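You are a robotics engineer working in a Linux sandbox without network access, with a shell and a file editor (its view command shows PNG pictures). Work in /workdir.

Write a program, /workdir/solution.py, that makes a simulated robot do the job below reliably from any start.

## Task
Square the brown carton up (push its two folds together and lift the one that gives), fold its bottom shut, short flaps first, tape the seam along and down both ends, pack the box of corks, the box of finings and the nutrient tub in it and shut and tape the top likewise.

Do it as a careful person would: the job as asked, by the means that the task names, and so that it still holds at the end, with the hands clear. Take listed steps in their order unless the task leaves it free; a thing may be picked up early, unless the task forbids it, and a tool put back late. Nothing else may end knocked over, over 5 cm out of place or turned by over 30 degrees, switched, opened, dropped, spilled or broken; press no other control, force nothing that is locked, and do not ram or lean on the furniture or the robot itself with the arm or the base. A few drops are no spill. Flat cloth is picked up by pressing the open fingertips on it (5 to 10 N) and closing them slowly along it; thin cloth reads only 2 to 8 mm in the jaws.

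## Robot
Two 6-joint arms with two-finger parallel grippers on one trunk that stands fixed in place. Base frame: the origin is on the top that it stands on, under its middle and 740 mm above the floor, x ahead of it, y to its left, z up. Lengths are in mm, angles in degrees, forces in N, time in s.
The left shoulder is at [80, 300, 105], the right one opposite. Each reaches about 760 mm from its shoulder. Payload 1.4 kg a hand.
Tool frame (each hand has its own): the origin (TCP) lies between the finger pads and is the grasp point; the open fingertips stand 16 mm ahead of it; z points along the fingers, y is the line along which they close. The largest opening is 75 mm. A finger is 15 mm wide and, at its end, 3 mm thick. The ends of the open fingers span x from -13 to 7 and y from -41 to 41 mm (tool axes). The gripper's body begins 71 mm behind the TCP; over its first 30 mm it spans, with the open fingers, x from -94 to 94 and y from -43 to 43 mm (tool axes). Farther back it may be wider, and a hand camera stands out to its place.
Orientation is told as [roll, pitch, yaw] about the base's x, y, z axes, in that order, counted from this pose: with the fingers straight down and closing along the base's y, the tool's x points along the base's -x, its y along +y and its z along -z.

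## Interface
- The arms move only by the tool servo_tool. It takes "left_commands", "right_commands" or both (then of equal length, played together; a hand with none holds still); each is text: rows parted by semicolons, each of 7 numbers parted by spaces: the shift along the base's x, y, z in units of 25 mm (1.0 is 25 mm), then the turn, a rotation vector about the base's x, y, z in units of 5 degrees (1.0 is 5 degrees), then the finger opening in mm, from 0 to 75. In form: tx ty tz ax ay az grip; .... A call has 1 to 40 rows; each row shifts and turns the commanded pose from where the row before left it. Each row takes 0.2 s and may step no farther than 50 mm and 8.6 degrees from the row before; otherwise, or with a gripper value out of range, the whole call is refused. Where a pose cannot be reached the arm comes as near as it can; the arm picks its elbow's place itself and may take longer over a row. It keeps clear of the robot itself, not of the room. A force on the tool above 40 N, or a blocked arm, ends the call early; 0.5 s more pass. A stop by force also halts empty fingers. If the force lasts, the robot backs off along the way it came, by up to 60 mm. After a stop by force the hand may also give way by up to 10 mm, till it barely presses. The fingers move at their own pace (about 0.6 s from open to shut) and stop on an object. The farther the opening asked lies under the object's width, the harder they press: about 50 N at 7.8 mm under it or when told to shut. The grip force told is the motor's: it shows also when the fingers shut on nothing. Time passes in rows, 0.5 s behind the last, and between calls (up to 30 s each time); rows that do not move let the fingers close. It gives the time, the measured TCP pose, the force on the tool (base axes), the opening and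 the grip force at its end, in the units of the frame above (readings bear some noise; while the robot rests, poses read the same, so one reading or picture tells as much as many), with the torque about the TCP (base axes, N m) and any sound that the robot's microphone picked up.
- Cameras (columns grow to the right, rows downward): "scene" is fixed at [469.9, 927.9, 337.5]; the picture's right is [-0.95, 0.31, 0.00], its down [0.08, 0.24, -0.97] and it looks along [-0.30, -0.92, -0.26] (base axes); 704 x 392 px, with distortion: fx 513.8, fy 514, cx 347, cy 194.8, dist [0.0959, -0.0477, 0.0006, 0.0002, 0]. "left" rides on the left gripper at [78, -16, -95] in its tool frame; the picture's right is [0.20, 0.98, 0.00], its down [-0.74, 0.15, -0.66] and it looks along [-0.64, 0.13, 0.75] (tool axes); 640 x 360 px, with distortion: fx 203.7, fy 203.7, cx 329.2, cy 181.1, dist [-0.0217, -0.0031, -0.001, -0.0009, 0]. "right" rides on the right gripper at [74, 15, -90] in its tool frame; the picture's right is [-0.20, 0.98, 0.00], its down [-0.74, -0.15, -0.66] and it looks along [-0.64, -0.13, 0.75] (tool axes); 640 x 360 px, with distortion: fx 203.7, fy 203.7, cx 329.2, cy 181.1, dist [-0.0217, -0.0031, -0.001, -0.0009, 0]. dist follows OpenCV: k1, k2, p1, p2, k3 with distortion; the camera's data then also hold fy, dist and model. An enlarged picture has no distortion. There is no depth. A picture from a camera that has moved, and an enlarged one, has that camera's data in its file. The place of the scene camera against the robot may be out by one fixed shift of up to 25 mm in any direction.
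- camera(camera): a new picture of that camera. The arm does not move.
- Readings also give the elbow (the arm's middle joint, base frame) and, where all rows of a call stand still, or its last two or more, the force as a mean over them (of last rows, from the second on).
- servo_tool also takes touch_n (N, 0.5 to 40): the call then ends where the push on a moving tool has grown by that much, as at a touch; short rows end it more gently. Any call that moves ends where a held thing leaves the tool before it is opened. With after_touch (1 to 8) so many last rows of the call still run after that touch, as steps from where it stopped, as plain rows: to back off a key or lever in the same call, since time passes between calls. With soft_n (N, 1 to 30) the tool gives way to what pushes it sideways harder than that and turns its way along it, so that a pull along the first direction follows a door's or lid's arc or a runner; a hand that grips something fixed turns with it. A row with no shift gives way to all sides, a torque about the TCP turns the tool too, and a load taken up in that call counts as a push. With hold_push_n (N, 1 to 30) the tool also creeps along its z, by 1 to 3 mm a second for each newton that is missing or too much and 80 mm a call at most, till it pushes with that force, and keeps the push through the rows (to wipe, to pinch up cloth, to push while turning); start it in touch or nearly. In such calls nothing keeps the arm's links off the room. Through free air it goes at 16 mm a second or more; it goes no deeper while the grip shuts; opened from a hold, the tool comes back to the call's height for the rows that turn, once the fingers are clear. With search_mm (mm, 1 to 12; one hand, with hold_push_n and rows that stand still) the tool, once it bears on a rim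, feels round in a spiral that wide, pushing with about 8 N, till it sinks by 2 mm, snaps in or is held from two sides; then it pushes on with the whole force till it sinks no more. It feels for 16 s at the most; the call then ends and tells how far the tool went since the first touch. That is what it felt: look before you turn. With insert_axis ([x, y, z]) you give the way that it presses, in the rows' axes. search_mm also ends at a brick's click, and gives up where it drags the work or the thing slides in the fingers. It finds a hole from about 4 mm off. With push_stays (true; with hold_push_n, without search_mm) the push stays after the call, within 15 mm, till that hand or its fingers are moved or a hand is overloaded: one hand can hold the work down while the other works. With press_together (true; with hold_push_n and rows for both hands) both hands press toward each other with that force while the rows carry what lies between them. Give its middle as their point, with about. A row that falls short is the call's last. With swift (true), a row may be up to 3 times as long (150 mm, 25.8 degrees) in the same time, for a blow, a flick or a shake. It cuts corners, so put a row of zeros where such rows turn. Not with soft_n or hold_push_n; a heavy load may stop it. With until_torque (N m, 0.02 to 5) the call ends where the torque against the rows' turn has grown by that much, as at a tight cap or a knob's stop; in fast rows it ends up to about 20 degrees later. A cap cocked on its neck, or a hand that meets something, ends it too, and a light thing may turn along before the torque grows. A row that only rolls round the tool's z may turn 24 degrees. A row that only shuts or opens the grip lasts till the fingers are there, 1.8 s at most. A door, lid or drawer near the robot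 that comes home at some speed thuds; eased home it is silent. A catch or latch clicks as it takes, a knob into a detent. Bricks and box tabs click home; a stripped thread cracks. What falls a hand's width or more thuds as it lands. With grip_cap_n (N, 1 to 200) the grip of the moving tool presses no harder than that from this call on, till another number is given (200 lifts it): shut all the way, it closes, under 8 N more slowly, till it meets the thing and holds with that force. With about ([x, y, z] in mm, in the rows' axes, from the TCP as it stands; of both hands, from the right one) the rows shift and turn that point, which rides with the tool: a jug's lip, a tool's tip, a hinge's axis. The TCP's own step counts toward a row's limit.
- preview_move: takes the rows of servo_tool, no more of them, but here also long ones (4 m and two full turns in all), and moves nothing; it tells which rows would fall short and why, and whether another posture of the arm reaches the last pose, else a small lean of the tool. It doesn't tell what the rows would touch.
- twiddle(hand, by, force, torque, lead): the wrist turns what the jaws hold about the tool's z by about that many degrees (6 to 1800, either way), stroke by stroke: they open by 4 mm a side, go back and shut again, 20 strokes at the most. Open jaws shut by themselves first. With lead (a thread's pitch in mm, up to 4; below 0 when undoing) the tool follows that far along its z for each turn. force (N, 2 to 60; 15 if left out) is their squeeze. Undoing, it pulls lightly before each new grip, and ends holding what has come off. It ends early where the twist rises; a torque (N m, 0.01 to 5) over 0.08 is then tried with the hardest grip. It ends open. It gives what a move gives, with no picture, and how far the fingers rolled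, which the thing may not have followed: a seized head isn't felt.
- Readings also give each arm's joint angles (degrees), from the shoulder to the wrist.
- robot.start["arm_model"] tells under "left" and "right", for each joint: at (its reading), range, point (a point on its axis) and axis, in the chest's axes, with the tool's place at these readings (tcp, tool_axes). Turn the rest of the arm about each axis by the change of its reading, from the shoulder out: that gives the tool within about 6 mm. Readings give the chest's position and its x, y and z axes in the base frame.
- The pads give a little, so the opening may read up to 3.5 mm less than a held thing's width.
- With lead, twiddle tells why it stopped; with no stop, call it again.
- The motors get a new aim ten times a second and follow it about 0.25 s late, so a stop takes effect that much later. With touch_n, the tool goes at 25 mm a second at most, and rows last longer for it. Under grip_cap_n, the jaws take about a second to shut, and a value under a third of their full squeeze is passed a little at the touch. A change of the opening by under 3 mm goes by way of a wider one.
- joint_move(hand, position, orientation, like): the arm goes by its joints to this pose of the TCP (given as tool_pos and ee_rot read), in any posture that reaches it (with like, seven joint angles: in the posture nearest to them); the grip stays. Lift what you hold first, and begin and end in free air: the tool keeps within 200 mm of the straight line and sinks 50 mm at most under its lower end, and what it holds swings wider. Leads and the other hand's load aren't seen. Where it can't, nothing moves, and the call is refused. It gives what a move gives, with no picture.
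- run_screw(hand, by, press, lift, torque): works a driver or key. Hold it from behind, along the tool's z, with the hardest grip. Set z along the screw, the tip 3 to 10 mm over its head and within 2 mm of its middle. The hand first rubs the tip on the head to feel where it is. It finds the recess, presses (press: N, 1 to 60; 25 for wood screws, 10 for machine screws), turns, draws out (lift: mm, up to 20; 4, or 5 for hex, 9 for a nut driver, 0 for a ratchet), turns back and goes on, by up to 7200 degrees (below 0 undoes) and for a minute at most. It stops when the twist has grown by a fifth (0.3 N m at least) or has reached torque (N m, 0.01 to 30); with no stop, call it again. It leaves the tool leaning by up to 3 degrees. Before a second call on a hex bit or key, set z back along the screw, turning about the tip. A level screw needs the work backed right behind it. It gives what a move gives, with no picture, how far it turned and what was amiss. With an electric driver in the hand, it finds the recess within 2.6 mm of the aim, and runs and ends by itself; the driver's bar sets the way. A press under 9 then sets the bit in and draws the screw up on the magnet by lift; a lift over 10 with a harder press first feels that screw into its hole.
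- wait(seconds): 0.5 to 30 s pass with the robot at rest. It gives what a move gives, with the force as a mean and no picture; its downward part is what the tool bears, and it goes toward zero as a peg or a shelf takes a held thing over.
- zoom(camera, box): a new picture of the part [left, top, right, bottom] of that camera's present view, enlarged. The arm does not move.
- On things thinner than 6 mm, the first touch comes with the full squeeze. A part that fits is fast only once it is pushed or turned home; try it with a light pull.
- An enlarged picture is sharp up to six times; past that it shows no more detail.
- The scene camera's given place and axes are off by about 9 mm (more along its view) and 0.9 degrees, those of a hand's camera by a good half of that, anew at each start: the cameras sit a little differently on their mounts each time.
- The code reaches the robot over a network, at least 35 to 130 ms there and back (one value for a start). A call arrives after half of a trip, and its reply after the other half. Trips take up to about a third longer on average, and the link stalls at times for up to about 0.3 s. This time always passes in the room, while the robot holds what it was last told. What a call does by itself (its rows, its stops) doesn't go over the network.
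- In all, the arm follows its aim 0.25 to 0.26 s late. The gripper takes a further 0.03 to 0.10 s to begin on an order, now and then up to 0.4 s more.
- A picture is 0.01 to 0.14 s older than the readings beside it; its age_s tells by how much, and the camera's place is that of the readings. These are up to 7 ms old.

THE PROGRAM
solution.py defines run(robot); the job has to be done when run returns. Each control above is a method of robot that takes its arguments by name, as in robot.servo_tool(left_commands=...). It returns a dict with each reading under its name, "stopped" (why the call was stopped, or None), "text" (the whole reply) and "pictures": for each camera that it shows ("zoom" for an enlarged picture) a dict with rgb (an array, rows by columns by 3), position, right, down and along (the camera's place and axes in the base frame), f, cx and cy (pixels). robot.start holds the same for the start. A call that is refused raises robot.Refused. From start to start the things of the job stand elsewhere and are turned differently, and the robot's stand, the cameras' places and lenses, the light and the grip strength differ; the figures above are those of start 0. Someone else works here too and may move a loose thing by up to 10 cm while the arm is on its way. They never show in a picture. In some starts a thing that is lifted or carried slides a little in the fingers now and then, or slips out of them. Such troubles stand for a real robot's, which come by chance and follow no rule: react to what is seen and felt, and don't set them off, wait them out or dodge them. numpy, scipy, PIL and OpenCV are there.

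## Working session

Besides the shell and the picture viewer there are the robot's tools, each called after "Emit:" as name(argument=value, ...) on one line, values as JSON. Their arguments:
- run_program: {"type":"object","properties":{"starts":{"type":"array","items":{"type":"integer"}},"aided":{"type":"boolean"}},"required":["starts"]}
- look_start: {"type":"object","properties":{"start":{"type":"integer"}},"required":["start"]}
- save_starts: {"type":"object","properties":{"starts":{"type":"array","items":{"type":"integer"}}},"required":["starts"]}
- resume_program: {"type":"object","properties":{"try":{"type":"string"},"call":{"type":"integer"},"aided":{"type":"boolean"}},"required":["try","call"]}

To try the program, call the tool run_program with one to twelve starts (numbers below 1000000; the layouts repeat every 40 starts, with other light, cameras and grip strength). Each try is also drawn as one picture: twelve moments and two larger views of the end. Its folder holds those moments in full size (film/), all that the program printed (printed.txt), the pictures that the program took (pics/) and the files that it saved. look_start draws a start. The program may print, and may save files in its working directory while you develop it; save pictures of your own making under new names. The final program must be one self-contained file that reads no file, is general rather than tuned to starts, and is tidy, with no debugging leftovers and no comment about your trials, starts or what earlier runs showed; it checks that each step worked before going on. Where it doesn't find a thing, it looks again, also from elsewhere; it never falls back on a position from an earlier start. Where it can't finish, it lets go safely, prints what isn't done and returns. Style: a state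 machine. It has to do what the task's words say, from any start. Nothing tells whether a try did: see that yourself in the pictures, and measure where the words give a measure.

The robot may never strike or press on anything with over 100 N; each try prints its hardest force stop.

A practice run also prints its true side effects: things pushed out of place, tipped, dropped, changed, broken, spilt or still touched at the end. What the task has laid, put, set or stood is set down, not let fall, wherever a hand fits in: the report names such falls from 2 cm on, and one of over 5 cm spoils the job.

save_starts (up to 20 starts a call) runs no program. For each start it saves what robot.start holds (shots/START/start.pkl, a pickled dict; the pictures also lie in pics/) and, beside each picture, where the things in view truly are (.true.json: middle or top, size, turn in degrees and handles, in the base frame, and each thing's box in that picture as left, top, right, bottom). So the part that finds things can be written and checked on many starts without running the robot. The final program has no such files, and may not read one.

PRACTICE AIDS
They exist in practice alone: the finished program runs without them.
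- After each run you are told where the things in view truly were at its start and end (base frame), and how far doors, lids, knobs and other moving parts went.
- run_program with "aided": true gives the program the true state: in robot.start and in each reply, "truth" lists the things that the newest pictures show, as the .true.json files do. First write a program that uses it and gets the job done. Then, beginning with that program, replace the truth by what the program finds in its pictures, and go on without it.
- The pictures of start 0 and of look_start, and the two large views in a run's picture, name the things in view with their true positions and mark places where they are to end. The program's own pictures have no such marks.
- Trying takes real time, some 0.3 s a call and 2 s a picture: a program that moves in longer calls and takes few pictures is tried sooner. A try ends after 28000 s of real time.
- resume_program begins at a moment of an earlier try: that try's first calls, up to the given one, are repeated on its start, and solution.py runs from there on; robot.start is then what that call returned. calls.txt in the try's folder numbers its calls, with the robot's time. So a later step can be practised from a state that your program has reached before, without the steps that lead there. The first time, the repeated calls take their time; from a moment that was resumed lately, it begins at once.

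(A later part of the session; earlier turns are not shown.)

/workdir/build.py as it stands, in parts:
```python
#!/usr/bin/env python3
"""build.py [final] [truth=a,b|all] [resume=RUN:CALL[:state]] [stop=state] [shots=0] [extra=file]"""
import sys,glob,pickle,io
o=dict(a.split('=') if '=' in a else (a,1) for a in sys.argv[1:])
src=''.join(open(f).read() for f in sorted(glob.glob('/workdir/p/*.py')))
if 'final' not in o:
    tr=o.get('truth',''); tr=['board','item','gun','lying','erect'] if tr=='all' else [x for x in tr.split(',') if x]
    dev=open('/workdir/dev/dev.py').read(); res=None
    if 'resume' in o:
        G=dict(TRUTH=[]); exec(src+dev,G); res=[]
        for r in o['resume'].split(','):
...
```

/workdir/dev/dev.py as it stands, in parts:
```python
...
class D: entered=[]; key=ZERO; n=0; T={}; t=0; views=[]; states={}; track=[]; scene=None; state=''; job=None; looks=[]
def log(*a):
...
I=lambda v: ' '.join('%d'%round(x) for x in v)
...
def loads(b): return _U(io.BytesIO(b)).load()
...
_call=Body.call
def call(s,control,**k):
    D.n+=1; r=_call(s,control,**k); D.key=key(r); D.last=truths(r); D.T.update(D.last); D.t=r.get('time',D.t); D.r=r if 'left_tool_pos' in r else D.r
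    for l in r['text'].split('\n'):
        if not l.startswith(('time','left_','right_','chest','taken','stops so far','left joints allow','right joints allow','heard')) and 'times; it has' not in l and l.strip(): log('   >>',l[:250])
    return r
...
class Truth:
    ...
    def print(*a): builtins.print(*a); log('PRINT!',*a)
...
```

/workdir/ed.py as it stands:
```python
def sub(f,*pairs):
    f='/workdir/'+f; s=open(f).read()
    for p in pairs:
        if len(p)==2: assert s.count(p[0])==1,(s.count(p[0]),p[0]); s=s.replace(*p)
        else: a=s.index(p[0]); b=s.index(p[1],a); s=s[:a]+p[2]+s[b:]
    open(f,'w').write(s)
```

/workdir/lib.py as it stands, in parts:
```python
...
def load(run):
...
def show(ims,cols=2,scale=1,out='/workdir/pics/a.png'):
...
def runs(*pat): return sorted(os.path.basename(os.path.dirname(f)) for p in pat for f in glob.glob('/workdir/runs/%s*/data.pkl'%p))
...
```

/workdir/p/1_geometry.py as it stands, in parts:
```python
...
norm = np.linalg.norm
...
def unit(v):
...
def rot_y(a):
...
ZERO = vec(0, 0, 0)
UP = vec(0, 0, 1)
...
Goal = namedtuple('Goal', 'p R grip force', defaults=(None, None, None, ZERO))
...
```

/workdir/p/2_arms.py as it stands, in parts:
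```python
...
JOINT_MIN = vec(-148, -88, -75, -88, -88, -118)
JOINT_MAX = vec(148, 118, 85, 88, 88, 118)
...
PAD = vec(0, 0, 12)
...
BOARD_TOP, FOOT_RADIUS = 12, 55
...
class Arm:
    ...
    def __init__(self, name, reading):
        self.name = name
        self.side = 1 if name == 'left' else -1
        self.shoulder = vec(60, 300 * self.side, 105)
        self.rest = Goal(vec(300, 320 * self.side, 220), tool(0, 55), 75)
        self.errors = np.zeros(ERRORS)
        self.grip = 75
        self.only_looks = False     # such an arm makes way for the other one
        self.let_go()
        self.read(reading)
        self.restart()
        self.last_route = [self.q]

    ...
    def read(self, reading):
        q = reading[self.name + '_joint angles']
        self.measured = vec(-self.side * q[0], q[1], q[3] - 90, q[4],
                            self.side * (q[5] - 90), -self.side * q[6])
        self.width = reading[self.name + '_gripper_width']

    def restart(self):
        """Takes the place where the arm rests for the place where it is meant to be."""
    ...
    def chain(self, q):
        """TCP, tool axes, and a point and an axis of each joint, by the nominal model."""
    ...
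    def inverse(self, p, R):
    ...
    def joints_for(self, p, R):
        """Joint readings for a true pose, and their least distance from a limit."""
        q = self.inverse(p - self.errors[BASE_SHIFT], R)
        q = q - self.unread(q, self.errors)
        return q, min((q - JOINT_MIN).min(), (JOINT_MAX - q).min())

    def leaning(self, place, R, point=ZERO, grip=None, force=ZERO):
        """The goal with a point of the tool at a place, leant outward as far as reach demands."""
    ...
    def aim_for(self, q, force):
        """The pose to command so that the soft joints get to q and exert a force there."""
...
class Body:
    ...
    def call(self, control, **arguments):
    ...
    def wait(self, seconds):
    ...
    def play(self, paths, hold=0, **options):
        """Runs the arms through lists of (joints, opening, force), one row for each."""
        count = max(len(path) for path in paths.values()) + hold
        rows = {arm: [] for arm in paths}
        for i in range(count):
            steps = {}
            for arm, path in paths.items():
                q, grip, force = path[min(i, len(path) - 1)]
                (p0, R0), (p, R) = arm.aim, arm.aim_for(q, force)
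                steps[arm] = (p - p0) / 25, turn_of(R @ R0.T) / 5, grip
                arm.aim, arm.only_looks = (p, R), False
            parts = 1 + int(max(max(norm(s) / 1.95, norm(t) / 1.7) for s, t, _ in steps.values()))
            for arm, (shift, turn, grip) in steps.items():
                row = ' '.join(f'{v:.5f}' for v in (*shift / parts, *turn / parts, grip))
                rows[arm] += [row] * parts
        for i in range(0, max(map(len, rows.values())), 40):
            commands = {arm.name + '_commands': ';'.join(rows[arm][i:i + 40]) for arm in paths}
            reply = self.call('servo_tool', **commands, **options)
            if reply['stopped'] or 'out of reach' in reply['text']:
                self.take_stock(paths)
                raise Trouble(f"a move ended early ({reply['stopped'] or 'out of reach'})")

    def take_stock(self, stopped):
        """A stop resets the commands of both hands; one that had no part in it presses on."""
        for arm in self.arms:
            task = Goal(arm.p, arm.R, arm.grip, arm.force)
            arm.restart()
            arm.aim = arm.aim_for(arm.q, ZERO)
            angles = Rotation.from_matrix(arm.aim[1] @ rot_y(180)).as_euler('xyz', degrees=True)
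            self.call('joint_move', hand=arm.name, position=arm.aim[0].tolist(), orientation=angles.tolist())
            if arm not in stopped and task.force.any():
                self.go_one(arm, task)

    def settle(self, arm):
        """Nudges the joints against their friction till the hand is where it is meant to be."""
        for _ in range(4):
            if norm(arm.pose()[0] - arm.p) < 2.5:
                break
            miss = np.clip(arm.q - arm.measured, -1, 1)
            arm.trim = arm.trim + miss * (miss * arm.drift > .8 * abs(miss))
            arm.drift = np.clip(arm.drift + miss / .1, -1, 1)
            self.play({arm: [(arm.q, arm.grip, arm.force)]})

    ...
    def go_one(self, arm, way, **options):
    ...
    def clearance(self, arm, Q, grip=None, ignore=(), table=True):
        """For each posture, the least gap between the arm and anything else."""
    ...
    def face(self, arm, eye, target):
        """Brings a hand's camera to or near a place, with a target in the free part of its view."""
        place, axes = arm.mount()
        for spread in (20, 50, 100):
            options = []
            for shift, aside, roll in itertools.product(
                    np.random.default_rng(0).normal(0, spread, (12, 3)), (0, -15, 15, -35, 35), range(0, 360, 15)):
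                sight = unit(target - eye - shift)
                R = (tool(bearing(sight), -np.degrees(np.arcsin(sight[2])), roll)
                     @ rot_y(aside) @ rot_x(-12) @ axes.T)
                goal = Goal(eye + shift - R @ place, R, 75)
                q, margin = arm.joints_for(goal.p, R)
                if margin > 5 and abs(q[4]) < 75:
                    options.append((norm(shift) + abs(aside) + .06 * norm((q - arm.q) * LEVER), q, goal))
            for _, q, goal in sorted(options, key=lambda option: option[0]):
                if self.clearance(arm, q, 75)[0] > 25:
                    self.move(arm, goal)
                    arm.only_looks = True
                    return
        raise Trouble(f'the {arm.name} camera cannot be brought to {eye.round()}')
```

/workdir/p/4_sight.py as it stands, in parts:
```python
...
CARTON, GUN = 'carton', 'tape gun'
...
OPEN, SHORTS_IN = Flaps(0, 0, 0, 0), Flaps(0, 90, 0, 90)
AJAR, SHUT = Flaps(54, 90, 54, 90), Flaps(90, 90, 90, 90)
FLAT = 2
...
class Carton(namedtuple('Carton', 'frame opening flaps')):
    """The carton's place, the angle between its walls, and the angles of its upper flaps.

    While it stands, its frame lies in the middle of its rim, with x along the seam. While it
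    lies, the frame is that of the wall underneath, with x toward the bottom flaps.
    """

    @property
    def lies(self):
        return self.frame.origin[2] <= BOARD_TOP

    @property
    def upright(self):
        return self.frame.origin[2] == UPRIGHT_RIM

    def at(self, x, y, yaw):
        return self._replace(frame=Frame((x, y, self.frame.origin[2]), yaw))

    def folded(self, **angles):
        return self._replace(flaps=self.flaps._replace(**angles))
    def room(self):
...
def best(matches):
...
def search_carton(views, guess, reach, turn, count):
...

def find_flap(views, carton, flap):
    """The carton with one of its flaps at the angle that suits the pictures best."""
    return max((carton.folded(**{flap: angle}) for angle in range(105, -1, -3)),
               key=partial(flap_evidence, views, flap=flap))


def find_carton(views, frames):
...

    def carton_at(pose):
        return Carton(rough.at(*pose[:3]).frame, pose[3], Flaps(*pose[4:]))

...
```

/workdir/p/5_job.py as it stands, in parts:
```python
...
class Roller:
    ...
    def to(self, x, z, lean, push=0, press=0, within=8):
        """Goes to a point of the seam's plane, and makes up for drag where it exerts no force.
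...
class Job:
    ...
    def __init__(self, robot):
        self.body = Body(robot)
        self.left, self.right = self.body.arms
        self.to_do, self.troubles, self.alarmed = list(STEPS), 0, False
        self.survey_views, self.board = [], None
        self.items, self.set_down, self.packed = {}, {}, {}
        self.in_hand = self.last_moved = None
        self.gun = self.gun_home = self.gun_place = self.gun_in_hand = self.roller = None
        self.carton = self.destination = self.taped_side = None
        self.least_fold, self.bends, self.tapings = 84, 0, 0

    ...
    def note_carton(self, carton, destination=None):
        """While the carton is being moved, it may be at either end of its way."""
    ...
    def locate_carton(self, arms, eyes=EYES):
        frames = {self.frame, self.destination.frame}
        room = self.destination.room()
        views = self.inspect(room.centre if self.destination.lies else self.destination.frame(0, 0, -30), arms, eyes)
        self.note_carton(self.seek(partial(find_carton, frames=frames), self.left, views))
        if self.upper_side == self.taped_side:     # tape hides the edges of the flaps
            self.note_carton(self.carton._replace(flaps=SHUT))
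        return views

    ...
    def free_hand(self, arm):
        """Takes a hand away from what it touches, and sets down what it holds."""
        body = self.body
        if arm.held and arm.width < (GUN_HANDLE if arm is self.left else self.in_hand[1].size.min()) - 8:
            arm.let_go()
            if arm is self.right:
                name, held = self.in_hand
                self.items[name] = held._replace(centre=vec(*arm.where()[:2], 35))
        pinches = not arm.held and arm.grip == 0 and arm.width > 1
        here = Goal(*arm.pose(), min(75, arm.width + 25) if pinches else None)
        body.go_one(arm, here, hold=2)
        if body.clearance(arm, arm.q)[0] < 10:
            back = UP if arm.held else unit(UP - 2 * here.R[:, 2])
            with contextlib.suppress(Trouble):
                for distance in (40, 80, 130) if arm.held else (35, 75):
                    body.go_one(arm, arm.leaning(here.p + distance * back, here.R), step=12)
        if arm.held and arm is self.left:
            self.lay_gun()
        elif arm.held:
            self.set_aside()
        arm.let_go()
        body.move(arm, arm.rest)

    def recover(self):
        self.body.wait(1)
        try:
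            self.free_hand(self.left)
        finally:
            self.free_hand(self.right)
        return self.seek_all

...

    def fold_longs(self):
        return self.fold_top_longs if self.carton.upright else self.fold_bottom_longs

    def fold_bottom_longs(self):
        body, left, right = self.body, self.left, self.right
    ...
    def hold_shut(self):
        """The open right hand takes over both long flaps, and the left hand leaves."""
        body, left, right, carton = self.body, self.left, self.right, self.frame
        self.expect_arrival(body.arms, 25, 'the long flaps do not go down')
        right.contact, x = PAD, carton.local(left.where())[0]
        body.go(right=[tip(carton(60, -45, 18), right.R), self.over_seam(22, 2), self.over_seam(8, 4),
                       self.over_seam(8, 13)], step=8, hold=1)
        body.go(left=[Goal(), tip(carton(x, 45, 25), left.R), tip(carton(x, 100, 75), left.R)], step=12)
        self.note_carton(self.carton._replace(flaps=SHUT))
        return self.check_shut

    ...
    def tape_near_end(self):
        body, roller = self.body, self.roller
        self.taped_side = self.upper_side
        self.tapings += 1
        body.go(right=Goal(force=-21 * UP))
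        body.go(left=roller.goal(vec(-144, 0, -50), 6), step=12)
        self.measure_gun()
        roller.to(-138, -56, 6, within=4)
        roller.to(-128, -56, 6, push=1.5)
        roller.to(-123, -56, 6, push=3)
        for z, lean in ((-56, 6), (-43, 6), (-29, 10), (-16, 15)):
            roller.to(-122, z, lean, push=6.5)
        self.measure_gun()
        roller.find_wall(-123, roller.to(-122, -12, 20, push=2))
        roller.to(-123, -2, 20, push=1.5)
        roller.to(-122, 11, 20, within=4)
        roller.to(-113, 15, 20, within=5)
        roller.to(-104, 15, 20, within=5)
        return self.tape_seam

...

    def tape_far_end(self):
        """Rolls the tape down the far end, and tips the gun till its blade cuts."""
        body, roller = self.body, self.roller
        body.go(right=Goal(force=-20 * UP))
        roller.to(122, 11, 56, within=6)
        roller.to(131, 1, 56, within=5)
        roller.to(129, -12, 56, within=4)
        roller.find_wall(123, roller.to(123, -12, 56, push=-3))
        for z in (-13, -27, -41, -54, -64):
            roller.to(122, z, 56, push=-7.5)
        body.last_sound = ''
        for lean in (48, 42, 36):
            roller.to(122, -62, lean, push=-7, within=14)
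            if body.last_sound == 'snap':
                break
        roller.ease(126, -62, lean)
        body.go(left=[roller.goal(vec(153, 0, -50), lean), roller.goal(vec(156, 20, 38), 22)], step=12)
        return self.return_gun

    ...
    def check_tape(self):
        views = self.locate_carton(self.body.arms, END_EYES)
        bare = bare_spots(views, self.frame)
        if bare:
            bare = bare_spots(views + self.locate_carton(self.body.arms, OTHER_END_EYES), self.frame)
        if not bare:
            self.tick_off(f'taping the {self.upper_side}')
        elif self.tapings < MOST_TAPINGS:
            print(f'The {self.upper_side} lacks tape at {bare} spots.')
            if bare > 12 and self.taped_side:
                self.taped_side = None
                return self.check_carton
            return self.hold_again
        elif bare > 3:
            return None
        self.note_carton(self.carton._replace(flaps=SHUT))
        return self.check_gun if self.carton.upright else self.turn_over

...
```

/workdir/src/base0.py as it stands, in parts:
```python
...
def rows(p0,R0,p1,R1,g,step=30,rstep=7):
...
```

```bash
cd /workdir && cat > /tmp/t6.py <<'E'
exec(open('/workdir/lib.py').read())
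A=[]
for r in runs('066','061','062'):
    d=loads(open('/workdir/runs/%s/data.pkl'%r,'rb').read()); last=None
    for tag,name,q,m,drift,F,mass,qc,tq,*_ in d['track']:
        if norm(F)==0 and mass==0 and tag.split(':')[0] in('reach_for','settle','inspect','roam','drag'):
            a=getattr(B,name); A.append((*q,*(m-q),tq[3]))
            if abs(m[3]-q[3])>1.8 and (last is None or norm(q-last)>8): last=q; print(r[-4:],tag[:7],name[0],I(q),'|',(m-q).round(1),tq[3].round(2))
A=np.array(A)
for lo in np.arange(-1,.4,.1): m=(A[:,12]>=lo)&(A[:,12]<lo+.1)&(A[:,1]<40); print('%.1f'%lo,m.sum(),np.percentile(abs(A[m,9]),(50,100)) if m.any() else '',end=' | ')
print()
for lo in range(25,75,5): m=(A[:,1]>=lo)&(A[:,1]<lo+5); print(lo,m.sum(),np.percentile(abs(A[m,9]),(50,100)) if m.any() else '',end=' | ')
d=load('066_start3018'); V=[v for v in d['views'] if 113<v.n<123]
show([cv2.imread('runs/066_start3018/z0123.jpg')[...,::-1]]+[v.rgb for v in V],3,.55)
E
OMP_NUM_THREADS=1 python3 /tmp/t6.py; sed -n '112,124p' runs/066_start3018/calls.txt | tr '\n' ';'
```

```text
1040 inspect r -9 0 20 80 74 88 | [-0.6  0.8 -0.2  2.  -0.1 -1.6] -0.03
1047 inspect l -95 -39 28 82 51 89 | [-0.5  0.  -0.1 -2.3  0.2 -0.3] 0.66
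1047 inspect l 14 -6 25 76 -73 -95 | [-0.3 -0.2  0.5 -1.9 -0.2 -2. ] 0.09
1047 inspect l -97 -41 29 82 66 100 | [ 0.6 -0.6  0.5 -9.4 -0.4  3.8] 0.64
1049 inspect r -6 -1 24 57 75 95 | [-0.4 -0.   0.   2.4 -0.1 -2.7] 0.41
1049 inspect r -6 9 15 63 75 99 | [-1.1 -0.7  1.1  4.8 -0.5 -5.2] 0.27
1049 roam:12 r -30 0 5 78 41 90 | [-1.9 -0.9  0.4  2.8 -0.3 -2.3] 0.39
1049 roam:12 r 13 -31 30 64 34 90 | [ 0.  -2.6  0.5  2.  -0.9  0.4] 0.9
1049 roam:12 r 53 19 -16 80 19 20 | [ 1.5 -3.   3.8 -2.  -0.9  1.1] 0.4
1049 roam:12 r 71 9 8 65 -49 -103 | [ 1.8 -0.9  1.   2.1  0.2  2.2] 0.41
1049 roam:12 r 54 -31 29 63 -45 -99 | [ 2.8 -1.7  0.1  3.5 -0.8  3.6] 0.91
1049 roam:12 r -30 0 5 78 41 90 | [-1.9 -0.8  0.2  2.7 -0.3 -2.4] 0.39
1049 roam:12 r -12 -7 17 74 36 87 | [-1.6 -1.9  1.1  1.9 -0.6 -2.6] 0.37
1049 roam:12 r 13 -31 30 64 34 90 | [-0.3 -2.8  0.7  2.2 -0.7  0.1] 0.9
1049 roam:12 r 71 9 8 65 -49 -103 | [ 1.8 -1.3  1.3  1.9  0.1  2.1] 0.41
1049 roam:12 r 54 -31 29 63 -45 -99 | [ 2.5 -1.9  0.3  3.3 -0.6  3.4] 0.91
1049 inspect r 4 -18 13 82 58 33 | [-0.6 -2.   0.7  2.9 -0.4 -1.3] 0.51
1049 inspect r -8 1 15 71 73 88 | [-1.3 -1.3  1.3  4.5 -0.3 -4.6] 0.28
1049 inspect r -28 -28 29 83 10 86 | [-3.9 -1.6  0.5  2.2 -0.3 -4.8] 0.37
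1049 roam:12 r -31 0 5 78 44 87 | [-2.  -0.7  0.4  2.9 -0.  -2.8] 0.39
1049 roam:12 r 23 40 -53 80 68 91 | [ 0.1 -5.   8.7 -3.  -0.3 -1.1] 0.7
1049 roam:12 r 49 19 -16 80 30 27 | [ 1.3 -3.1  4.4 -2.5 -1.   1.1] 0.4
1049 roam:12 r 65 9 8 65 -57 -99 | [ 1.6 -1.3  1.6  2.   0.3  2.3] 0.4
1049 roam:12 r 54 -31 29 63 -41 -103 | [ 2.6 -2.2  0.8  2.8 -0.6  1.8] 0.92
1049 inspect r 104 -39 42 73 -19 -85 | [ 6.3 -0.1  0.   2.1 -0.6  6.4] 0.59
1049 inspect r 141 -31 42 76 -40 -91 | [ 4.4  3.1 -1.1  2.5  0.3  5. ] 0.26
1049 inspect r -37 -26 32 82 16 40 | [-4.1 -1.7  0.9  2.  -0.7 -4.9] 0.26
1049 roam:12 r -28 0 5 78 37 94 | [-2.  -1.2  1.3  1.9 -0.1 -2.4] 0.39
1049 roam:12 r 25 40 -53 80 67 92 | [ 0.4 -6.1 10.8 -4.6 -0.6 -0.3] 0.7
1049 roam:12 r 54 19 -16 80 20 25 | [ 1.7 -2.9  4.5 -2.4 -1.1  1.2] 0.4
1049 roam:12 r 48 -31 29 63 -42 -103 | [ 2.7 -2.3  1.1  2.9 -0.7  2.5] 0.92
1049 roam:12 r 25 40 -53 80 67 92 | [ 0.4 -5.7 10.  -3.7 -0.4 -0.9] 0.7
1049 roam:12 r 54 19 -16 80 20 25 | [ 1.6 -3.   4.7 -2.9 -1.1  1.1] 0.4
1049 roam:12 r 48 -31 29 63 -42 -103 | [ 2.3 -2.8  1.6  2.5 -0.3  1.9] 0.92
1049 inspect r 14 33 -25 73 -11 89 | [ 0.1 -3.3  6.1 -2.1 -0.1  0.4] 0.45
1051 inspect l 12 -33 38 57 -67 -78 | [-0.8 -1.2 -0.7 -1.9  0.2 -1.1] 0.79
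1051 inspect r 6 50 -24 65 73 111 | [-0.2  1.9 -2.8  2.7  0.3 -0.9] 0.2
1051 inspect r 9 59 -38 77 73 104 | [-0.4  3.2 -6.1  4.8  0.2 -2. ] 0.04
1051 inspect r 16 6 4 14 71 76 | [-0.6  1.1 -1.4  2.   0.8 -2.1] 1.25
1051 roam:12 r 25 40 -53 80 67 92 | [-0.4  3.7 -5.9  3.5  0.5 -3. ] 0.71
1051 inspect r 9 50 -31 70 69 108 | [-0.6  2.3 -3.6  3.6  0.3 -1.3] 0.23
1054 inspect l -36 -16 -6 81 -6 105 | [ 0.2  0.6 -0.8  2.1 -0.4  1. ] 1.03
1054 inspect l 28 -49 45 79 -69 -82 | [ 0.7  0.6 -0.9  2.6 -0.4  2.9] 0.54
1056 inspect l 11 -5 23 80 -70 -101 | [-0.6 -0.1 -0.5 -1.9  0.1 -2.2] 0.03
1075 roam:12 r 19 40 -53 80 69 87 | [ 0.   0.7 -0.7 -2.5 -0.  -0.9] 0.7
2000 inspect l 22 -41 39 67 -75 -80 | [-0.3 -0.3  0.8 -2.   0.5 -0.5] 0.7
2000 inspect l 13 -3 21 70 -73 -102 | [-0.1 -0.2  1.1 -2.3  0.2 -1.4] 0.24
2000 inspect l 8 1 30 25 -75 -103 | [-0.3  0.1  1.2 -2.7  0.6 -2. ] 0.87
2000 inspect l -103 -49 33 83 70 107 | [ 0.4 -0.1  0.7 -3.7 -0.5  1.5] 0.72
2000 inspect l 7 8 7 79 -69 -73 | [-0.3 -0.3  1.5 -2.4  0.3 -1. ] 0.1
2000 inspect l 88 -20 25 76 -50 -75 | [ 0.1 -0.7  1.  -1.8  0.4 -0.1] 0.43
2000 inspect l 9 -3 18 66 -69 -98 | [-0.4 -0.6  1.  -2.1  0.4 -1.4] 0.41
2000 inspect l 6 -9 22 58 -66 -88 | [-0.5 -0.5  1.4 -2.3  0.1 -1.3] 0.61
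2002 inspect l 10 -1 25 69 -74 -100 | [-0.3 -0.6  0.3 -2.   0.  -2.2] 0.13
2002 inspect l 10 -7 25 69 -72 -94 | [-0.6 -0.2  0.1 -1.9  0.1 -1. ] 0.26
2002 inspect r 7 58 -44 82 67 104 | [-0.3 -1.9 -2.6  3.8  7.8  0.5] 0.06
2002 inspect l -99 -33 24 79 70 73 | [-0.3  1.7  0.1  2.2 -0.  -2.1] 0.63
2002 inspect l -15 1 -18 83 -27 78 | [-0.2  1.1 -1.4  2.1 -0.1 -0. ] 0.85
2002 inspect l 3 31 -43 65 -63 96 | [-0.1  1.1 -3.2  3.1  0.2  0.8] 0.98
2002 inspect l -3 51 -50 66 -75 84 | [ 0.   0.3 -2.7  2.9  0.2  0. ] 0.68
2007 roam:13 l -67 -26 14 82 20 105 | [ 0.6 -0.1  0.3 -2.  -0.5  0.5] 0.75
2009 inspect r -7 1 25 51 75 100 | [-0.4  0.8 -1.3  2.  -0.3 -2. ] 0.48
2009 inspect r -1 25 -10 83 75 30 | [-0.3  1.6 -1.1  2.7 -0.5 -2.5] 0.05
2009 inspect r 0 18 -5 70 73 57 | [-0.3  1.4 -1.1  2.4 -0.3 -2.2] 0.34
2009 inspect r 2 -24 16 60 56 43 | [-0.6  1.  -1.4  1.9  0.  -1.4] 1.04
2009 inspect r 0 20 -6 72 74 54 | [-0.5  1.9 -2.7  3.9 -0.2 -2.8] 0.3
2010 roam:13 r 42 -21 -2 80 -4 -81 | [ 0.1 -0.1  0.3 -1.9 -0.5  0.3] 1.08
2010 inspect l 36 -41 34 77 -56 -62 | [-1.3 -0.8  0.5 -2.4  0.5 -2. ] 0.69
2010 inspect l 15 -30 30 82 -69 -53 | [-0.9 -1.   0.5 -2.2  0.4 -2.6] 0.39
2010 inspect l 11 -31 33 73 -74 -59 | [-1.  -0.5  1.1 -2.8  0.6 -2.6] 0.55
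2010 inspect l 16 -29 23 75 -66 -47 | [-0.8 -0.6  1.2 -1.9  0.4 -1.7] 0.66
2010 inspect l 15 -7 23 79 -63 -101 | [-0.8 -0.4  0.6 -1.8  0.2 -1.6] 0.09
2011 inspect l -98 -36 29 78 70 94 | [ 0.3 -0.   0.4 -3.8 -0.5  1.9] 0.62
2011 inspect l 80 -22 36 73 -60 -87 | [-0.3 -0.5  0.3 -2.   0.2 -1.2] 0.29
2011 inspect r 9 58 -36 74 73 105 | [-0.3  2.  -3.   2.6 -0.5 -1.6] 0.09
2019 inspect r 8 52 -33 76 66 107 | [-0.7 -3.4 -2.8 -4.4  9.8 -1.6] 0.1
2019 inspect l -90 -30 24 73 73 78 | [ 1.  -1.   1.5 -2.3 -0.4  3.5] 0.67
2025 inspect l 11 8 18 78 -75 -74 | [-0.3  0.2 -0.3 -2.1  0.2 -1.9] -0.1
2025 inspect l 11 0 24 67 -74 -88 | [-0.4 -0.1  0.3 -2.3  0.2 -2.1] 0.19
3004 roam:13 r 42 -21 -2 80 -4 -81 | [-0.3 -0.1  0.  -1.8  0.1 -0.1] 1.08
3004 inspect l 4 57 -37 74 -66 -105 | [-0.1 -1.1  2.3 -2.   0.1 -0.9] 0.11
3004 inspect r 28 40 -48 82 36 -108 | [-0.1 -0.6 -0.4  3.2  1.   0.6] 0.62
3006 reach_f r 41 58 -65 81 -1 0 | [-0.1 -1.3  3.2 -1.9  0.1  0. ] 0.67
3012 inspect l 11 -1 24 71 -75 -96 | [-0.2 -0.3  0.1 -2.4 -0.  -1.8] 0.12
3012 inspect l 13 4 20 69 -75 -87 | [-0.2  0.   0.5 -1.9  0.  -0.8] 0.14
3013 inspect r -6 2 22 74 73 96 | [ 0.2 -0.1  1.2 -2.1 -0.1  0.7] 0.04
3013 inspect l -108 -51 35 81 65 112 | [-0.5  0.2 -0.9 -4.3 -0.1  0.8] 0.76
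3017 inspect r -7 0 22 71 74 108 | [ 0.1 -0.3  1.2 -2.2  0.1  1.5] 0.15
3018 roam:13 r 19 40 -53 80 69 87 | [ 0.1  0.6 -1.7 -2.9 -0.6 -0.3] 0.7
3018 reach_f r 36 48 -57 80 -8 43 | [-0.2  1.8 -2.4 -2.4 -0.3 -0.1] 0.74
3018 reach_f r 36 56 -62 81 -8 43 | [-0.   0.5 -1.7 -9.1 -0.6  0.1] 0.63
3018 reach_f r 37 50 -60 79 -6 33 | [-0.   0.3 -0.4 -3.2  0.2 -0. ] 0.8
3018 reach_f r 37 59 -60 76 -5 33 | [-0.   0.9 -0.6 -2.5  0.4  0.3] 0.64
3018 reach_f r 22 47 -48 82 0 68 | [-0.1 -0.2 -0.2 -3.2 -0.3  0.1] 0.45
3018 reach_f r 21 47 -40 76 1 67 | [0.1 0.2 0.6 3.4 0.1 0.3] 0.4
3018 inspect r 31 -18 0 75 35 53 | [-0.3  0.4 -1.1  2.1  0.1 -0.3] 1.03
-1.0 0  | -0.9 0  | -0.8 2 [0.2 0.2] | -0.7 5 [0.4 1.6] | -0.6 19 [0.4 0.9] | -0.5 34 [0.4 1.7] | -0.4 53 [0.2 1.3] | -0.3 59 [0.4 1.8] | -0.2 123 [0.4 1.8] | -0.1 371 [0.5 2.1] | -0.0 249 [0.4 2.7] | 0.1 392 [0.3 2.4] | 0.2 636 [0.3 4.8] | 0.3 375 [0.3 2.9] | 
25 142 [0.3 1.6] | 30 160 [0.2 3.1] | 35 131 [0.4 4.6] | 40 54 [0.2 3.5] | 45 43 [0.8 3.5] | 50 24 [0.8 4.4] | 55 23 [0.8 9.1] | 60 0  | 65 0  | 70 0  | 112 179.7 s servo_tool;113 184.9 s servo_tool;114 186.1 s wait;115 186.2 s camera;116 187.6 s servo_tool;117 189.1 s servo_tool;118 190.4 s servo_tool;119 191.2 s servo_tool;120 192.3 s servo_tool;121 193.4 s wait;122 193.5 s camera;123 193.7 s zoom;124 195.3 s wait;
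```

View /workdir/pics/a.png

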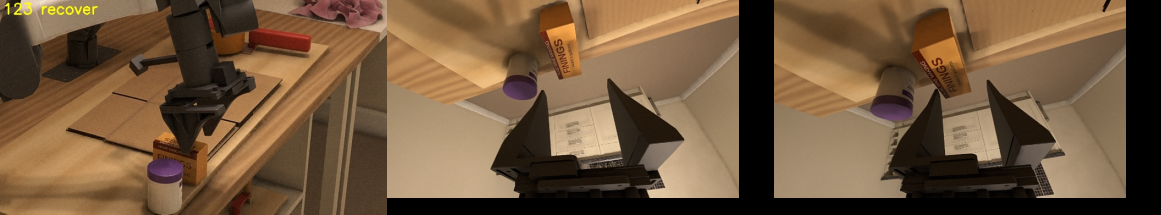

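```bash
cd /workdir && cat > /tmp/t6.py <<'E'
exec(open('/workdir/lib.py').read())
d=load('066_start3018')
for v in d['views']:
    if 113<v.n<123 or 175<v.n<200: print(v.n,v.q)
for n in (113,116,117,118,119,120,123,125,191,192,193,194,195,198,199,200):
    if n in d['states']:
        s=loads(d['states'][n]); a=s[0].right; print(n,a.measured,a.inverse(*a.aim),s[4]['right_wrist_force'],s[4]['right_wrist_torque'])
E
OMP_NUM_THREADS=1 python3 /tmp/t6.py; grep -E "^  [0-9]+ (roam|inspect|free_hand).* R\(" runs/061_start1049/log.txt | sed -E 's/^ +([0-9]+) .*R\([^)]*\) e\(([^)]*)\).*/\1:\2/' | awk 'NR%6==0' | tr '\n' '|' | cut -c1-900; grep ">>" runs/061_start1049/log.txt | sort | uniq -c | cut -c1-200
```

```text
115 [ 36.4  49.8 -58.8  77.   -8.1  43. ]
122 [ 36.5  56.  -62.   75.2  -7.3  42.9]
177 [ 37.3  50.7 -60.8  75.4  -5.3  33.1]
180 [ 36.6  54.  -56.7  73.9  -5.1  33.6]
190 [ 21.3  40.2 -44.6  79.5   0.3  68. ]
197 [ 21.8  47.5 -47.8  78.8   0.6  68.1]
113 [ 36.3  49.8 -59.1  77.1  -8.   42.9] [ 36.8  49.4 -57.7  80.4  -8.5  43.7] [0.9, 0.8, 0.2] [0.13, -0.15, 0.06]
116 [ 36.4  56.2 -64.   72.4  -8.1  43. ] [ 36.7  57.2 -63.3  82.3  -7.9  43.3] [-5.8, -4.6, -1.5] [0.25, -0.56, 0.04]
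117 [ 36.4  55.3 -61.6  74.5  -7.1  42.9] [ 36.7  54.3 -61.7  83.3  -6.7  42.7] [-0.9, -2.4, -4.4] [0.31, -0.42, -0.03]
118 [ 36.4  56.5 -63.7  73.9  -7.7  42.9] [ 36.7  57.2 -63.3  84.3  -8.4  42.7] [0.0, -0.3, 1.1] [0.26, -0.45, 0.0]
119 [ 36.4  55.7 -62.3  74.2  -7.8  42.9] [ 36.7  54.3 -61.7  85.3  -7.   42.7] [-2.8, -2.9, -4.0] [0.42, -0.62, 0.02]
120 [ 36.4  55.7 -63.   74.8  -7.3  42.9] [ 36.8  54.8 -61.8  86.3  -6.7  42.8] [1.7, 0.9, -0.9] [0.37, -0.6, -0.04]
123 [ 36.5  56.  -62.   75.2  -7.3  42.9] [ 36.8  54.8 -61.8  86.3  -6.7  42.8] [2.4, 1.1, -0.5] [0.35, -0.58, 0.02]
125 [ 36.5  56.  -62.   75.2  -7.3  42.9] [ 36.8  54.8 -61.8  86.3  -6.7  42.8] [1.8, 1.9, -1.8] [0.35, -0.56, 0.0]
191 [ 21.5  47.1 -48.   78.7   0.2  68.2] [ 22.   48.7 -48.8  82.6  -0.3  68.7] [-5.0, -2.3, -2.0] [0.07, -0.2, 0.02]
192 [ 21.5  47.9 -48.4  78.9   0.4  68.1] [ 22.1  48.9 -47.3  83.6   1.3  68. ] [1.7, -1.9, 4.1] [0.01, -0.18, 0.01]
193 [ 21.5  47.6 -48.2  79.4   0.5  68.1] [ 22.2  46.2 -46.6  84.6   1.3  67.9] [5.0, 0.9, 1.7] [0.04, -0.27, -0.01]
194 [ 21.6  47.1 -47.3  79.3   0.4  68.1] [ 22.3  45.9 -46.3  85.6   1.1  67.8] [-1.0, -1.6, -1.2] [0.09, -0.33, 0.0]
195 [ 21.8  47.4 -47.7  78.8   0.6  68.1] [ 22.3  48.6 -47.8  86.6   1.3  67.7] [-6.5, -2.6, -3.4] [0.14, -0.43, -0.03]
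198 [ 21.2  46.4 -45.1  79.9   1.   67.4] [ 20.9  44.7 -44.1  84.2   1.5  66.7] [4.5, 2.8, -0.2] [0.1, -0.3, -0.06]
199 [ 20.8  46.  -47.1  79.6   0.5  67.1] [ 20.6  44.4 -45.7  85.7  -0.1  66.7] [0.5, -0.5, -1.2] [0.2, -0.38, -0.05]
200 [ 21.   46.3 -45.3  79.7   0.7  67.2] [ 21.1  46.2 -44.1  86.7   1.3  68. ] [1.1, -0.9, -0.2] [0.12, -0.4, 0.04]
67:0 -1 -2|85:-2 -2 -2|346:-5 -1 1|375:-5 2 1|504:-9 -1 2|531:-9 -1 1|549:-7 -2 1|768:-12 -4 2|786:-12 -4 1|804:-12 -4 0|822:-7 -4 4|840:-10 -4 1|858:-12 -5 -1|876:-10 -3 -2|894:-13 -3 1|943:-11 -5 1|961:-13 -4 -1|1010:-13 -4 1|1028:-12 -6 -1|1046:-13 -5 -2|1064:-11 -4 -3|1082:-11 -5 -1|1119:-15 -4 0|1150:-14 -5 0|1168:-14 -5 -2|1186:-14 -5 -4|1204:-15 -5 -4|1223:-12 -5 -2|1241:-12 -6 -4|1259:-13 -4 -3|
```

```bash
cd /workdir && cat > /tmp/t6.py <<'E'
exec(open('/workdir/lib.py').read())
import collections
M=collections.defaultdict(list)
for r in runs('066'):
    d=loads(open('/workdir/runs/%s/data.pkl'%r,'rb').read()); E=collections.defaultdict(list)
    for tag,name,q,m,drift,F,mass,qc,tq,*_ in d['track']:
        a=getattr(B,name); tag=tag.split(':')[0]
        if tag in('inspect','roam'): E[name].append(a.chain(m)[0]-a.chain(q)[0])
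        if q[2]<-25: M[tag,name[0]].append(88-.45*(-q[2]-25)-q[3])
    print(r[-4:],*[n[0]+' '+' / '.join(I(np.median(x,0)) for x in np.array_split(np.array(e),4)) for n,e in E.items()],sep='   ')
print({k:round(min(v)) for k,v in M.items() if min(v)<8})
E
OMP_NUM_THREADS=1 python3 /tmp/t6.py
```

```text
3004   l 1 0 0 / 1 1 -1 / 0 0 0 / 0 0 -1   r 1 0 -1 / 0 0 0 / 1 1 0 / 1 0 0
3006   l 0 0 -1 / 0 0 -1 / 0 1 -2 / 2 1 -1   r 1 0 0 / 1 -1 -1 / 1 -1 -1 / 1 -2 -1
3008   l 1 1 0 / 0 0 -1 / -1 1 -2 / -2 1 -3   r 1 0 -1 / 0 1 -1 / 0 0 -2 / 1 -1 -3
3012   l 0 0 -1 / 1 0 -1 / 1 -1 -2 / 1 -1 -3   r 2 0 0 / 2 0 -1 / 3 1 -2 / 4 1 -1
3013   l 0 0 -1 / 0 -1 0 / 0 0 0 / 0 0 1   r 1 0 -1 / -1 0 -4 / 0 1 -4 / 0 -1 -1
3017   l 0 1 -1 / 1 0 -1 / 0 0 -1 / 0 -1 0   r 1 0 -1 / 1 0 -1 / 1 0 -1 / -1 1 -1
3018   l 1 0 -1 / 0 0 -1 / 1 0 -2 / 1 -1 -1   r 1 1 0 / 1 0 1 / 1 -1 0 / 1 -1 2
3029   l 0 0 0 / 1 0 -1 / 1 0 0 / 0 0 0   r 1 0 -1 / 1 1 0 / 0 0 -1 / 0 -1 -1
{('roam', 'r'): -5, ('drag', 'r'): -4, ('reach_for', 'l'): 4, ('fetch_gun', 'l'): 4, ('lay_gun', 'l'): 2, ('pack', 'r'): -1, ('fold_top_shorts', 'l'): -4, ('free_hand', 'l'): -1, ('bend_far_flap', 'l'): 4, ('inspect', 'l'): -6, ('inspect', 'r'): -5, ('reach_for', 'r'): -11, ('settle', 'r'): -11, ('pick', 'r'): -5, ('settle', 'l'): 4, ('free_hand', 'r'): -4}
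```

```bash
cd /workdir && grep -n "OPEN\b.*=\|^AJAR\|^Flaps" p/4_sight.py | head -4; python3 - <<'E'
from ed import sub
sub('p/2_arms.py',("""        return q, min((q - JOINT_MIN).min(), (JOINT_MAX - q).min())
""","""        wrist_when_stretched = 105 + .45 * q[2] - q[3]
        return q, min((q - JOINT_MIN).min(), (JOINT_MAX - q).min(), wrist_when_stretched)
"""),("""        q = reading[self.name + '_joint angles']
""","""        q = self.reading = reading[self.name + '_joint angles']
"""),("    def take_stock(self, stopped):","    def settle(",'''    def restate_aim(self, arm):
        """Rows only tell steps; this tells the robot the pose that they are meant to add up to."""
        angles = Rotation.from_matrix(arm.aim[1] @ rot_y(180)).as_euler('xyz', degrees=True)
        with contextlib.suppress(Trouble):
            self.call('joint_move', hand=arm.name, position=arm.aim[0].tolist(), orientation=angles.tolist(),
                      like=list(arm.reading))
            arm.rows_told = 0

    def take_stock(self, stopped):
        """A stop resets the commands of both hands; one that had no part in it presses on."""
        for arm in self.arms:
            task = Goal(arm.p, arm.R, arm.grip, arm.force)
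            arm.restart()
            arm.aim, arm.rows_told = arm.aim_for(arm.q, ZERO), np.inf
            self.restate_aim(arm)
            if arm not in stopped and task.force.any():
                self.go_one(arm, task)

'''),("""                rows[arm] += [row] * parts
""","""                rows[arm] += [row] * parts
                arm.rows_told += parts
"""),("""        self.grip = 75
""","""        self.grip, self.rows_told = 75, 0
"""),("""                    arm.only_looks = True
                    return
""","""                    arm.only_looks = True
                    if arm.rows_told > 400:
                        self.restate_aim(arm)
                    return
"""))
sub('p/4_sight.py',("def find_flap(views, carton, flap):","    def carton_at(pose):",'''def find_flap(views, carton, flap, span=ANY_FOLD):
    """The carton with one of its flaps at the angle that suits the pictures best."""
    return max((carton.folded(**{flap: angle}) for angle in span[::-3]), key=partial(flap_evidence, views, flap=flap))


def find_carton(views, frames):
    """The carton near one of some frames, with the angles that its walls and upper flaps have.

    Each frame comes with the angles that the long flaps can have in it.
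    """
    matches = []
    for frame, span in frames.items():
        if frame.origin[2] == BOARD_TOP:
            matches += [(search_carton(views, Carton(frame, opening, OPEN), 126, 40, 2), span)
                        for opening in (FLAT, 20, 40, 55, 70, 87)]
        else:
            matches += [(search_carton(views, Carton(frame, 90, flaps), 126, 60, 3), span)
                        for flaps in (OPEN, SHORTS_IN, AJAR, SHUT) if flaps.left in span]
    (_, rough), span = max(matches, key=lambda match: match[0].score)
    for flap in () if rough.lies else 2 * ('left', 'right', 'far', 'near'):
        rough = find_flap(views, rough, flap, span if flap in ('left', 'right') else ANY_FOLD)

'''))
sub('p/5_job.py',("        frames = {self.frame, self.destination.frame}\n","        frames = {carton.frame: self.long_flaps[carton.upper_side] for carton in (self.carton, self.destination)}\n"),
("""        if self.upper_side == self.taped_side:     # tape hides the edges of the flaps
            self.note_carton(self.carton._replace(flaps=SHUT))
""",""),("""    @property
    def upper_side(self):
        return 'top' if self.carton.upright else 'bottom'

""",""),("self.carton = self.destination = self.taped_side = None\n","self.carton = self.destination = None\n        self.long_flaps = {'bottom': UNCREASED, 'top': UNCREASED}\n"),
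("        self.taped_side = self.upper_side\n",""),
("""    def tape_far_end(self):
        \"\"\"Rolls the tape down the far end, and tips the gun till its blade cuts.\"\"\"
        body, roller = self.body, self.roller
""","""    def tape_far_end(self):
        \"\"\"Rolls the tape down the far end, and tips the gun till its blade cuts.\"\"\"
        body, roller = self.body, self.roller
        self.long_flaps[self.upper_side] = TAPED
"""),("""            if bare > 12 and self.taped_side:
                self.taped_side = None
""","""            if bare > 12 and self.long_flaps[self.upper_side] == TAPED:
                self.long_flaps[self.upper_side] = CREASED
"""),("""    def fold_longs(self):
""","""    def fold_longs(self):
        if self.long_flaps[self.upper_side] == UNCREASED:
            self.long_flaps[self.upper_side] = ANY_FOLD
"""),("""        right.contact, x = PAD,""","""        self.long_flaps[self.upper_side] = CREASED
        right.contact, x = PAD,"""),
("""        if body.clearance(arm, arm.q)[0] < 10:
            back =""","        if arm.held and arm is self.left:","""        back = UP if arm.held else unit(UP - 2 * here.R[:, 2])
        with contextlib.suppress(Trouble):
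            for distance in (35, 70, 100, 130):
                if body.clearance(arm, arm.q)[0] < 10:
                    body.go_one(arm, arm.leaning(here.p + distance * back, here.R), step=12)
"""),("""        self.body.wait(1)
        try:
""","""        self.body.wait(1)
        self.body.obstacles[CARTON] = self.carton._replace(flaps=OPEN).room()
        try:
"""))
import re
s=open('p/5_job.py').read().replace('self.upper_side','self.carton.upper_side'); open('p/5_job.py','w').write(s)
sub('p/4_sight.py',("""    def at(self, x, y, yaw):""","""    @property
    def upper_side(self):
        return 'top' if self.upright else 'bottom'

    def at(self, x, y, yaw):"""))
sub('dev/dev.py',("    D.n+=1; r=_call(s,control,**k);","    D.n+=1\n    try: r=_call(s,control,**k)\n    except Trouble as t: log('   >> REFUSED',str(t)[:200]); raise\n   "))
E
sed -n 1,40p p/4_sight.py
```

```text
21:Flaps = namedtuple('Flaps', 'right far left near')
22:OPEN, SHORTS_IN = Flaps(0, 0, 0, 0), Flaps(0, 90, 0, 90)
23:AJAR, SHUT = Flaps(54, 90, 54, 90), Flaps(90, 90, 90, 90)
# --------------------------------------------------------------------------------------------
# Finding things: the edges of their shapes are fitted to those in the pictures
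# --------------------------------------------------------------------------------------------

LENGTH, WIDTH, HEIGHT, FLAP = 220, 150, 101, 75
STILTS_RIM, UPRIGHT_RIM, FLOOR = 189, 114.8, 19.5
BOARD = vec(860, 330, BOARD_TOP)
GUN_HEIGHT = BOARD_TOP + 29
CORKS, FININGS, TUB = 'box of corks', 'box of finings', 'nutrient tub'
CARTON, GUN = 'carton', 'tape gun'
GUN_GRASP, GUN_ROLLER = vec(-42, -17, -9), vec(142.5, -48.5, 0)     # in the gun's frame
TAPE_ROLL = vec(37, 8, 0), ((37, 24), (54.5, 24), (54.5, -24))
ITEMS = {CORKS: vec(92, 48, 50), FININGS: vec(75, 36, 55), TUB: vec(50, 50, 64)}

# How much a pixel has of a thing's telling colour, from its red over green and green over blue.
COLOURS = {CORKS: lambda a, b: (.5 * b - a - .08) / .1,
           FININGS: lambda a, b: np.minimum(a - .5 * b - .2, b) / .15,
           TUB: lambda a, b: np.minimum(a, -b - .05) / .15,
           GUN: lambda a, b: np.minimum(a - b - .3, b + .1) / .2}

Flaps = namedtuple('Flaps', 'right far left near')
OPEN, SHORTS_IN = Flaps(0, 0, 0, 0), Flaps(0, 90, 0, 90)
AJAR, SHUT = Flaps(54, 90, 54, 90), Flaps(90, 90, 90, 90)
FLAT = 2


class Shape(namedtuple('Shape', 'points tangents solids')):
    """Points along a thing's edges, the edges' directions there, and boxes that may hide them."""

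    def __add__(self, other):
        return Shape(np.r_[self.points, other.points], np.r_[self.tangents, other.tangents],
                     self.solids + other.solids)

    def placed(self, origin, R):
        return Shape(origin + self.points @ R.T, self.tangents @ R.T,
                     [solid.placed(origin, R) for solid in self.solids])

    def seen_in(self, views):
        """Pairs of a view and the numbers of the points that it shows."""
        for view in views:
```

```bash
cd /workdir && python3 - <<'E'
from ed import sub
sub('p/4_sight.py',("FLAT = 2\n","""FLAT = 2

# The angles that a flap can have: once it has been folded, it springs back only part of the way.
ANY_FOLD, UNCREASED, CREASED, TAPED = range(106), range(25), range(36, 106), range(90, 91)
"""))
E
export OMP_NUM_THREADS=1; ./build.py; (python3 dry.py 18 1 & python3 dry.py 29 1; wait; python3 dry.py 8 1 & python3 dry.py 9 1; wait); cat ends.py | head -20; python3 ends.py '066_start30[01][2678]'
```

```text
The job is done.
29 calls 375 check_gun 
The job is done.
18 calls 374 check_gun 
The job is done.
9 calls 372 check_gun 
The job is done.
8 calls 387 check_gun push_clear:1577 HIT!r box of finings -19 HIT!r 3 -4; inspect:1320 HIT!r 4 0
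exec(open('/workdir/lib.py').read())
o=[]
for r in sorted(sum([glob.glob('/workdir/runs/'+a) for a in sys.argv[1:]],[])):
    r=r.split('/')[-1]
    for g in groups(load(r)):
        if g[0].state!='check_tape' or len(g)<4: continue
        F=true_frame(g) if g[0].truth else g[0].found
        im=np.hstack([rect(g[3],F(-114,0,-50),UP,F.along(0,-1,0),110,100,1.3)*1.8,rect(g[0],F(0,0,3),F.along(1,0,0),F.along(0,-1,0),230,100,1.3)*1.1,rect(g[2],F(114,0,-50),-UP,F.along(0,-1,0),110,100,1.3)*1.5])
        im=np.clip(im,0,255).astype(np.uint8); cv2.putText(im,r[9:],(150,14),0,.5,(0,0,0)); im[:2]=0; im[:,:3]=0; o.append(im)
show(o,2)
```

View /workdir/pics/a.png

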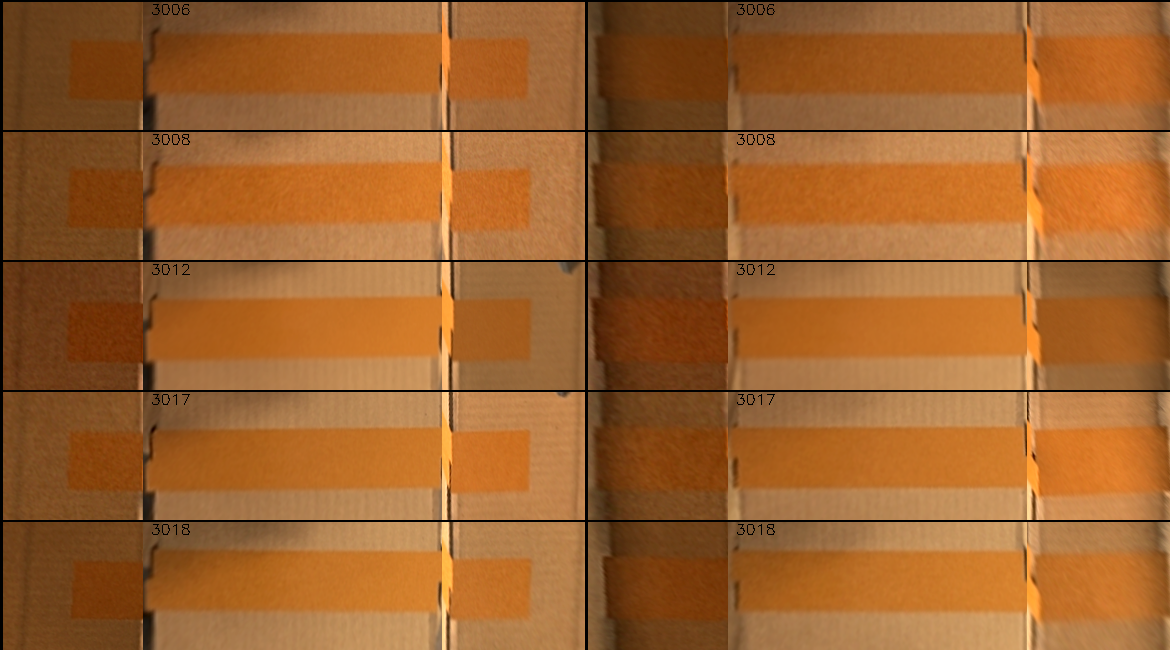

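```bash
cd /workdir && cat > snd.py <<'E'
import sys,re,glob
for f in sorted(glob.glob('/workdir/runs/%s*/log.txt'%sys.argv[1])):
    o=''; on=0
    for l in open(f):
        if l.startswith('=='):
            s=l.split()[2]; on=s.startswith('tape_') or s=='return_gun'
            if on: o+='\n   ' if 'near' in s else '|'
        elif on and re.match(r'  \d+ (tape|return)',l):
            h=''.join(w[0].upper() for w in re.findall(r'\b(rip|snap|thud|click|crack)\b',l)); o+=(h if len(h)<2 else '(%s)'%h) or '.'
    print(f.split('/')[-2][-4:],o)
E
python3 snd.py 066
```

```text
3004 
   ......RR.R....|R..R..R.RRR(RR)RRR.|.....RRR...S..|.
   ....
   .......R(SR)RR.
   .....R(SR)RR.....|R.R.R...R.RRRRR.R|.R...
3006 
   ......RRR.......|.R.R..R.RRR(RR)RRR.|.....RRR...S..|.
   .....R.(SR)RR.....|R.R.R...RR(RR)RRRR.|.....RRR(SR)R.S..|.
3008 
   ......RR...........|R..R...RRRR(RR)RRR.|......RRR...S..|.
   ....R.(SR)RR.....|R..R.R...RR(RR)RRRR.|.......RRR(SR)R.S..|.
3012 
   ......RRR.....|R...R...RRRR(RR)R(RR)..|......RR.R..S..|.
   ....R.(SR)RR.....|R.R.R...RRRRR(RR)..|.....RRR(SR)R.S..|.
3013 
   ......RR.R..........|R......R...RRRR(RR)RRR.|.....RRR...S..|.
   .
   ......R.(SR)RR.......|R.R.R...R(RR)R(RR)RR....R|.R.R.
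   .....R.(SR)RR......|R.R.R..RRR.R(RR)RR....R|.R...
3017 
   ......RRR.........|R..R.R..RRR(RR)RRR.|.....RRR...S..|.
   ....R.(SR)RR.........|R.R.R...RR(RR)RR(RR)..|.....RRR(SR)R.S..|.
3018 
   .......RRR.........|R..R.R..RRR(RR)RRR.|.....RRR...S..|.
   ....R.(SR)R.R....|R.R.R...RR(RR)RRRR.|.....R.R(SR)R.S..|.
3029 
```

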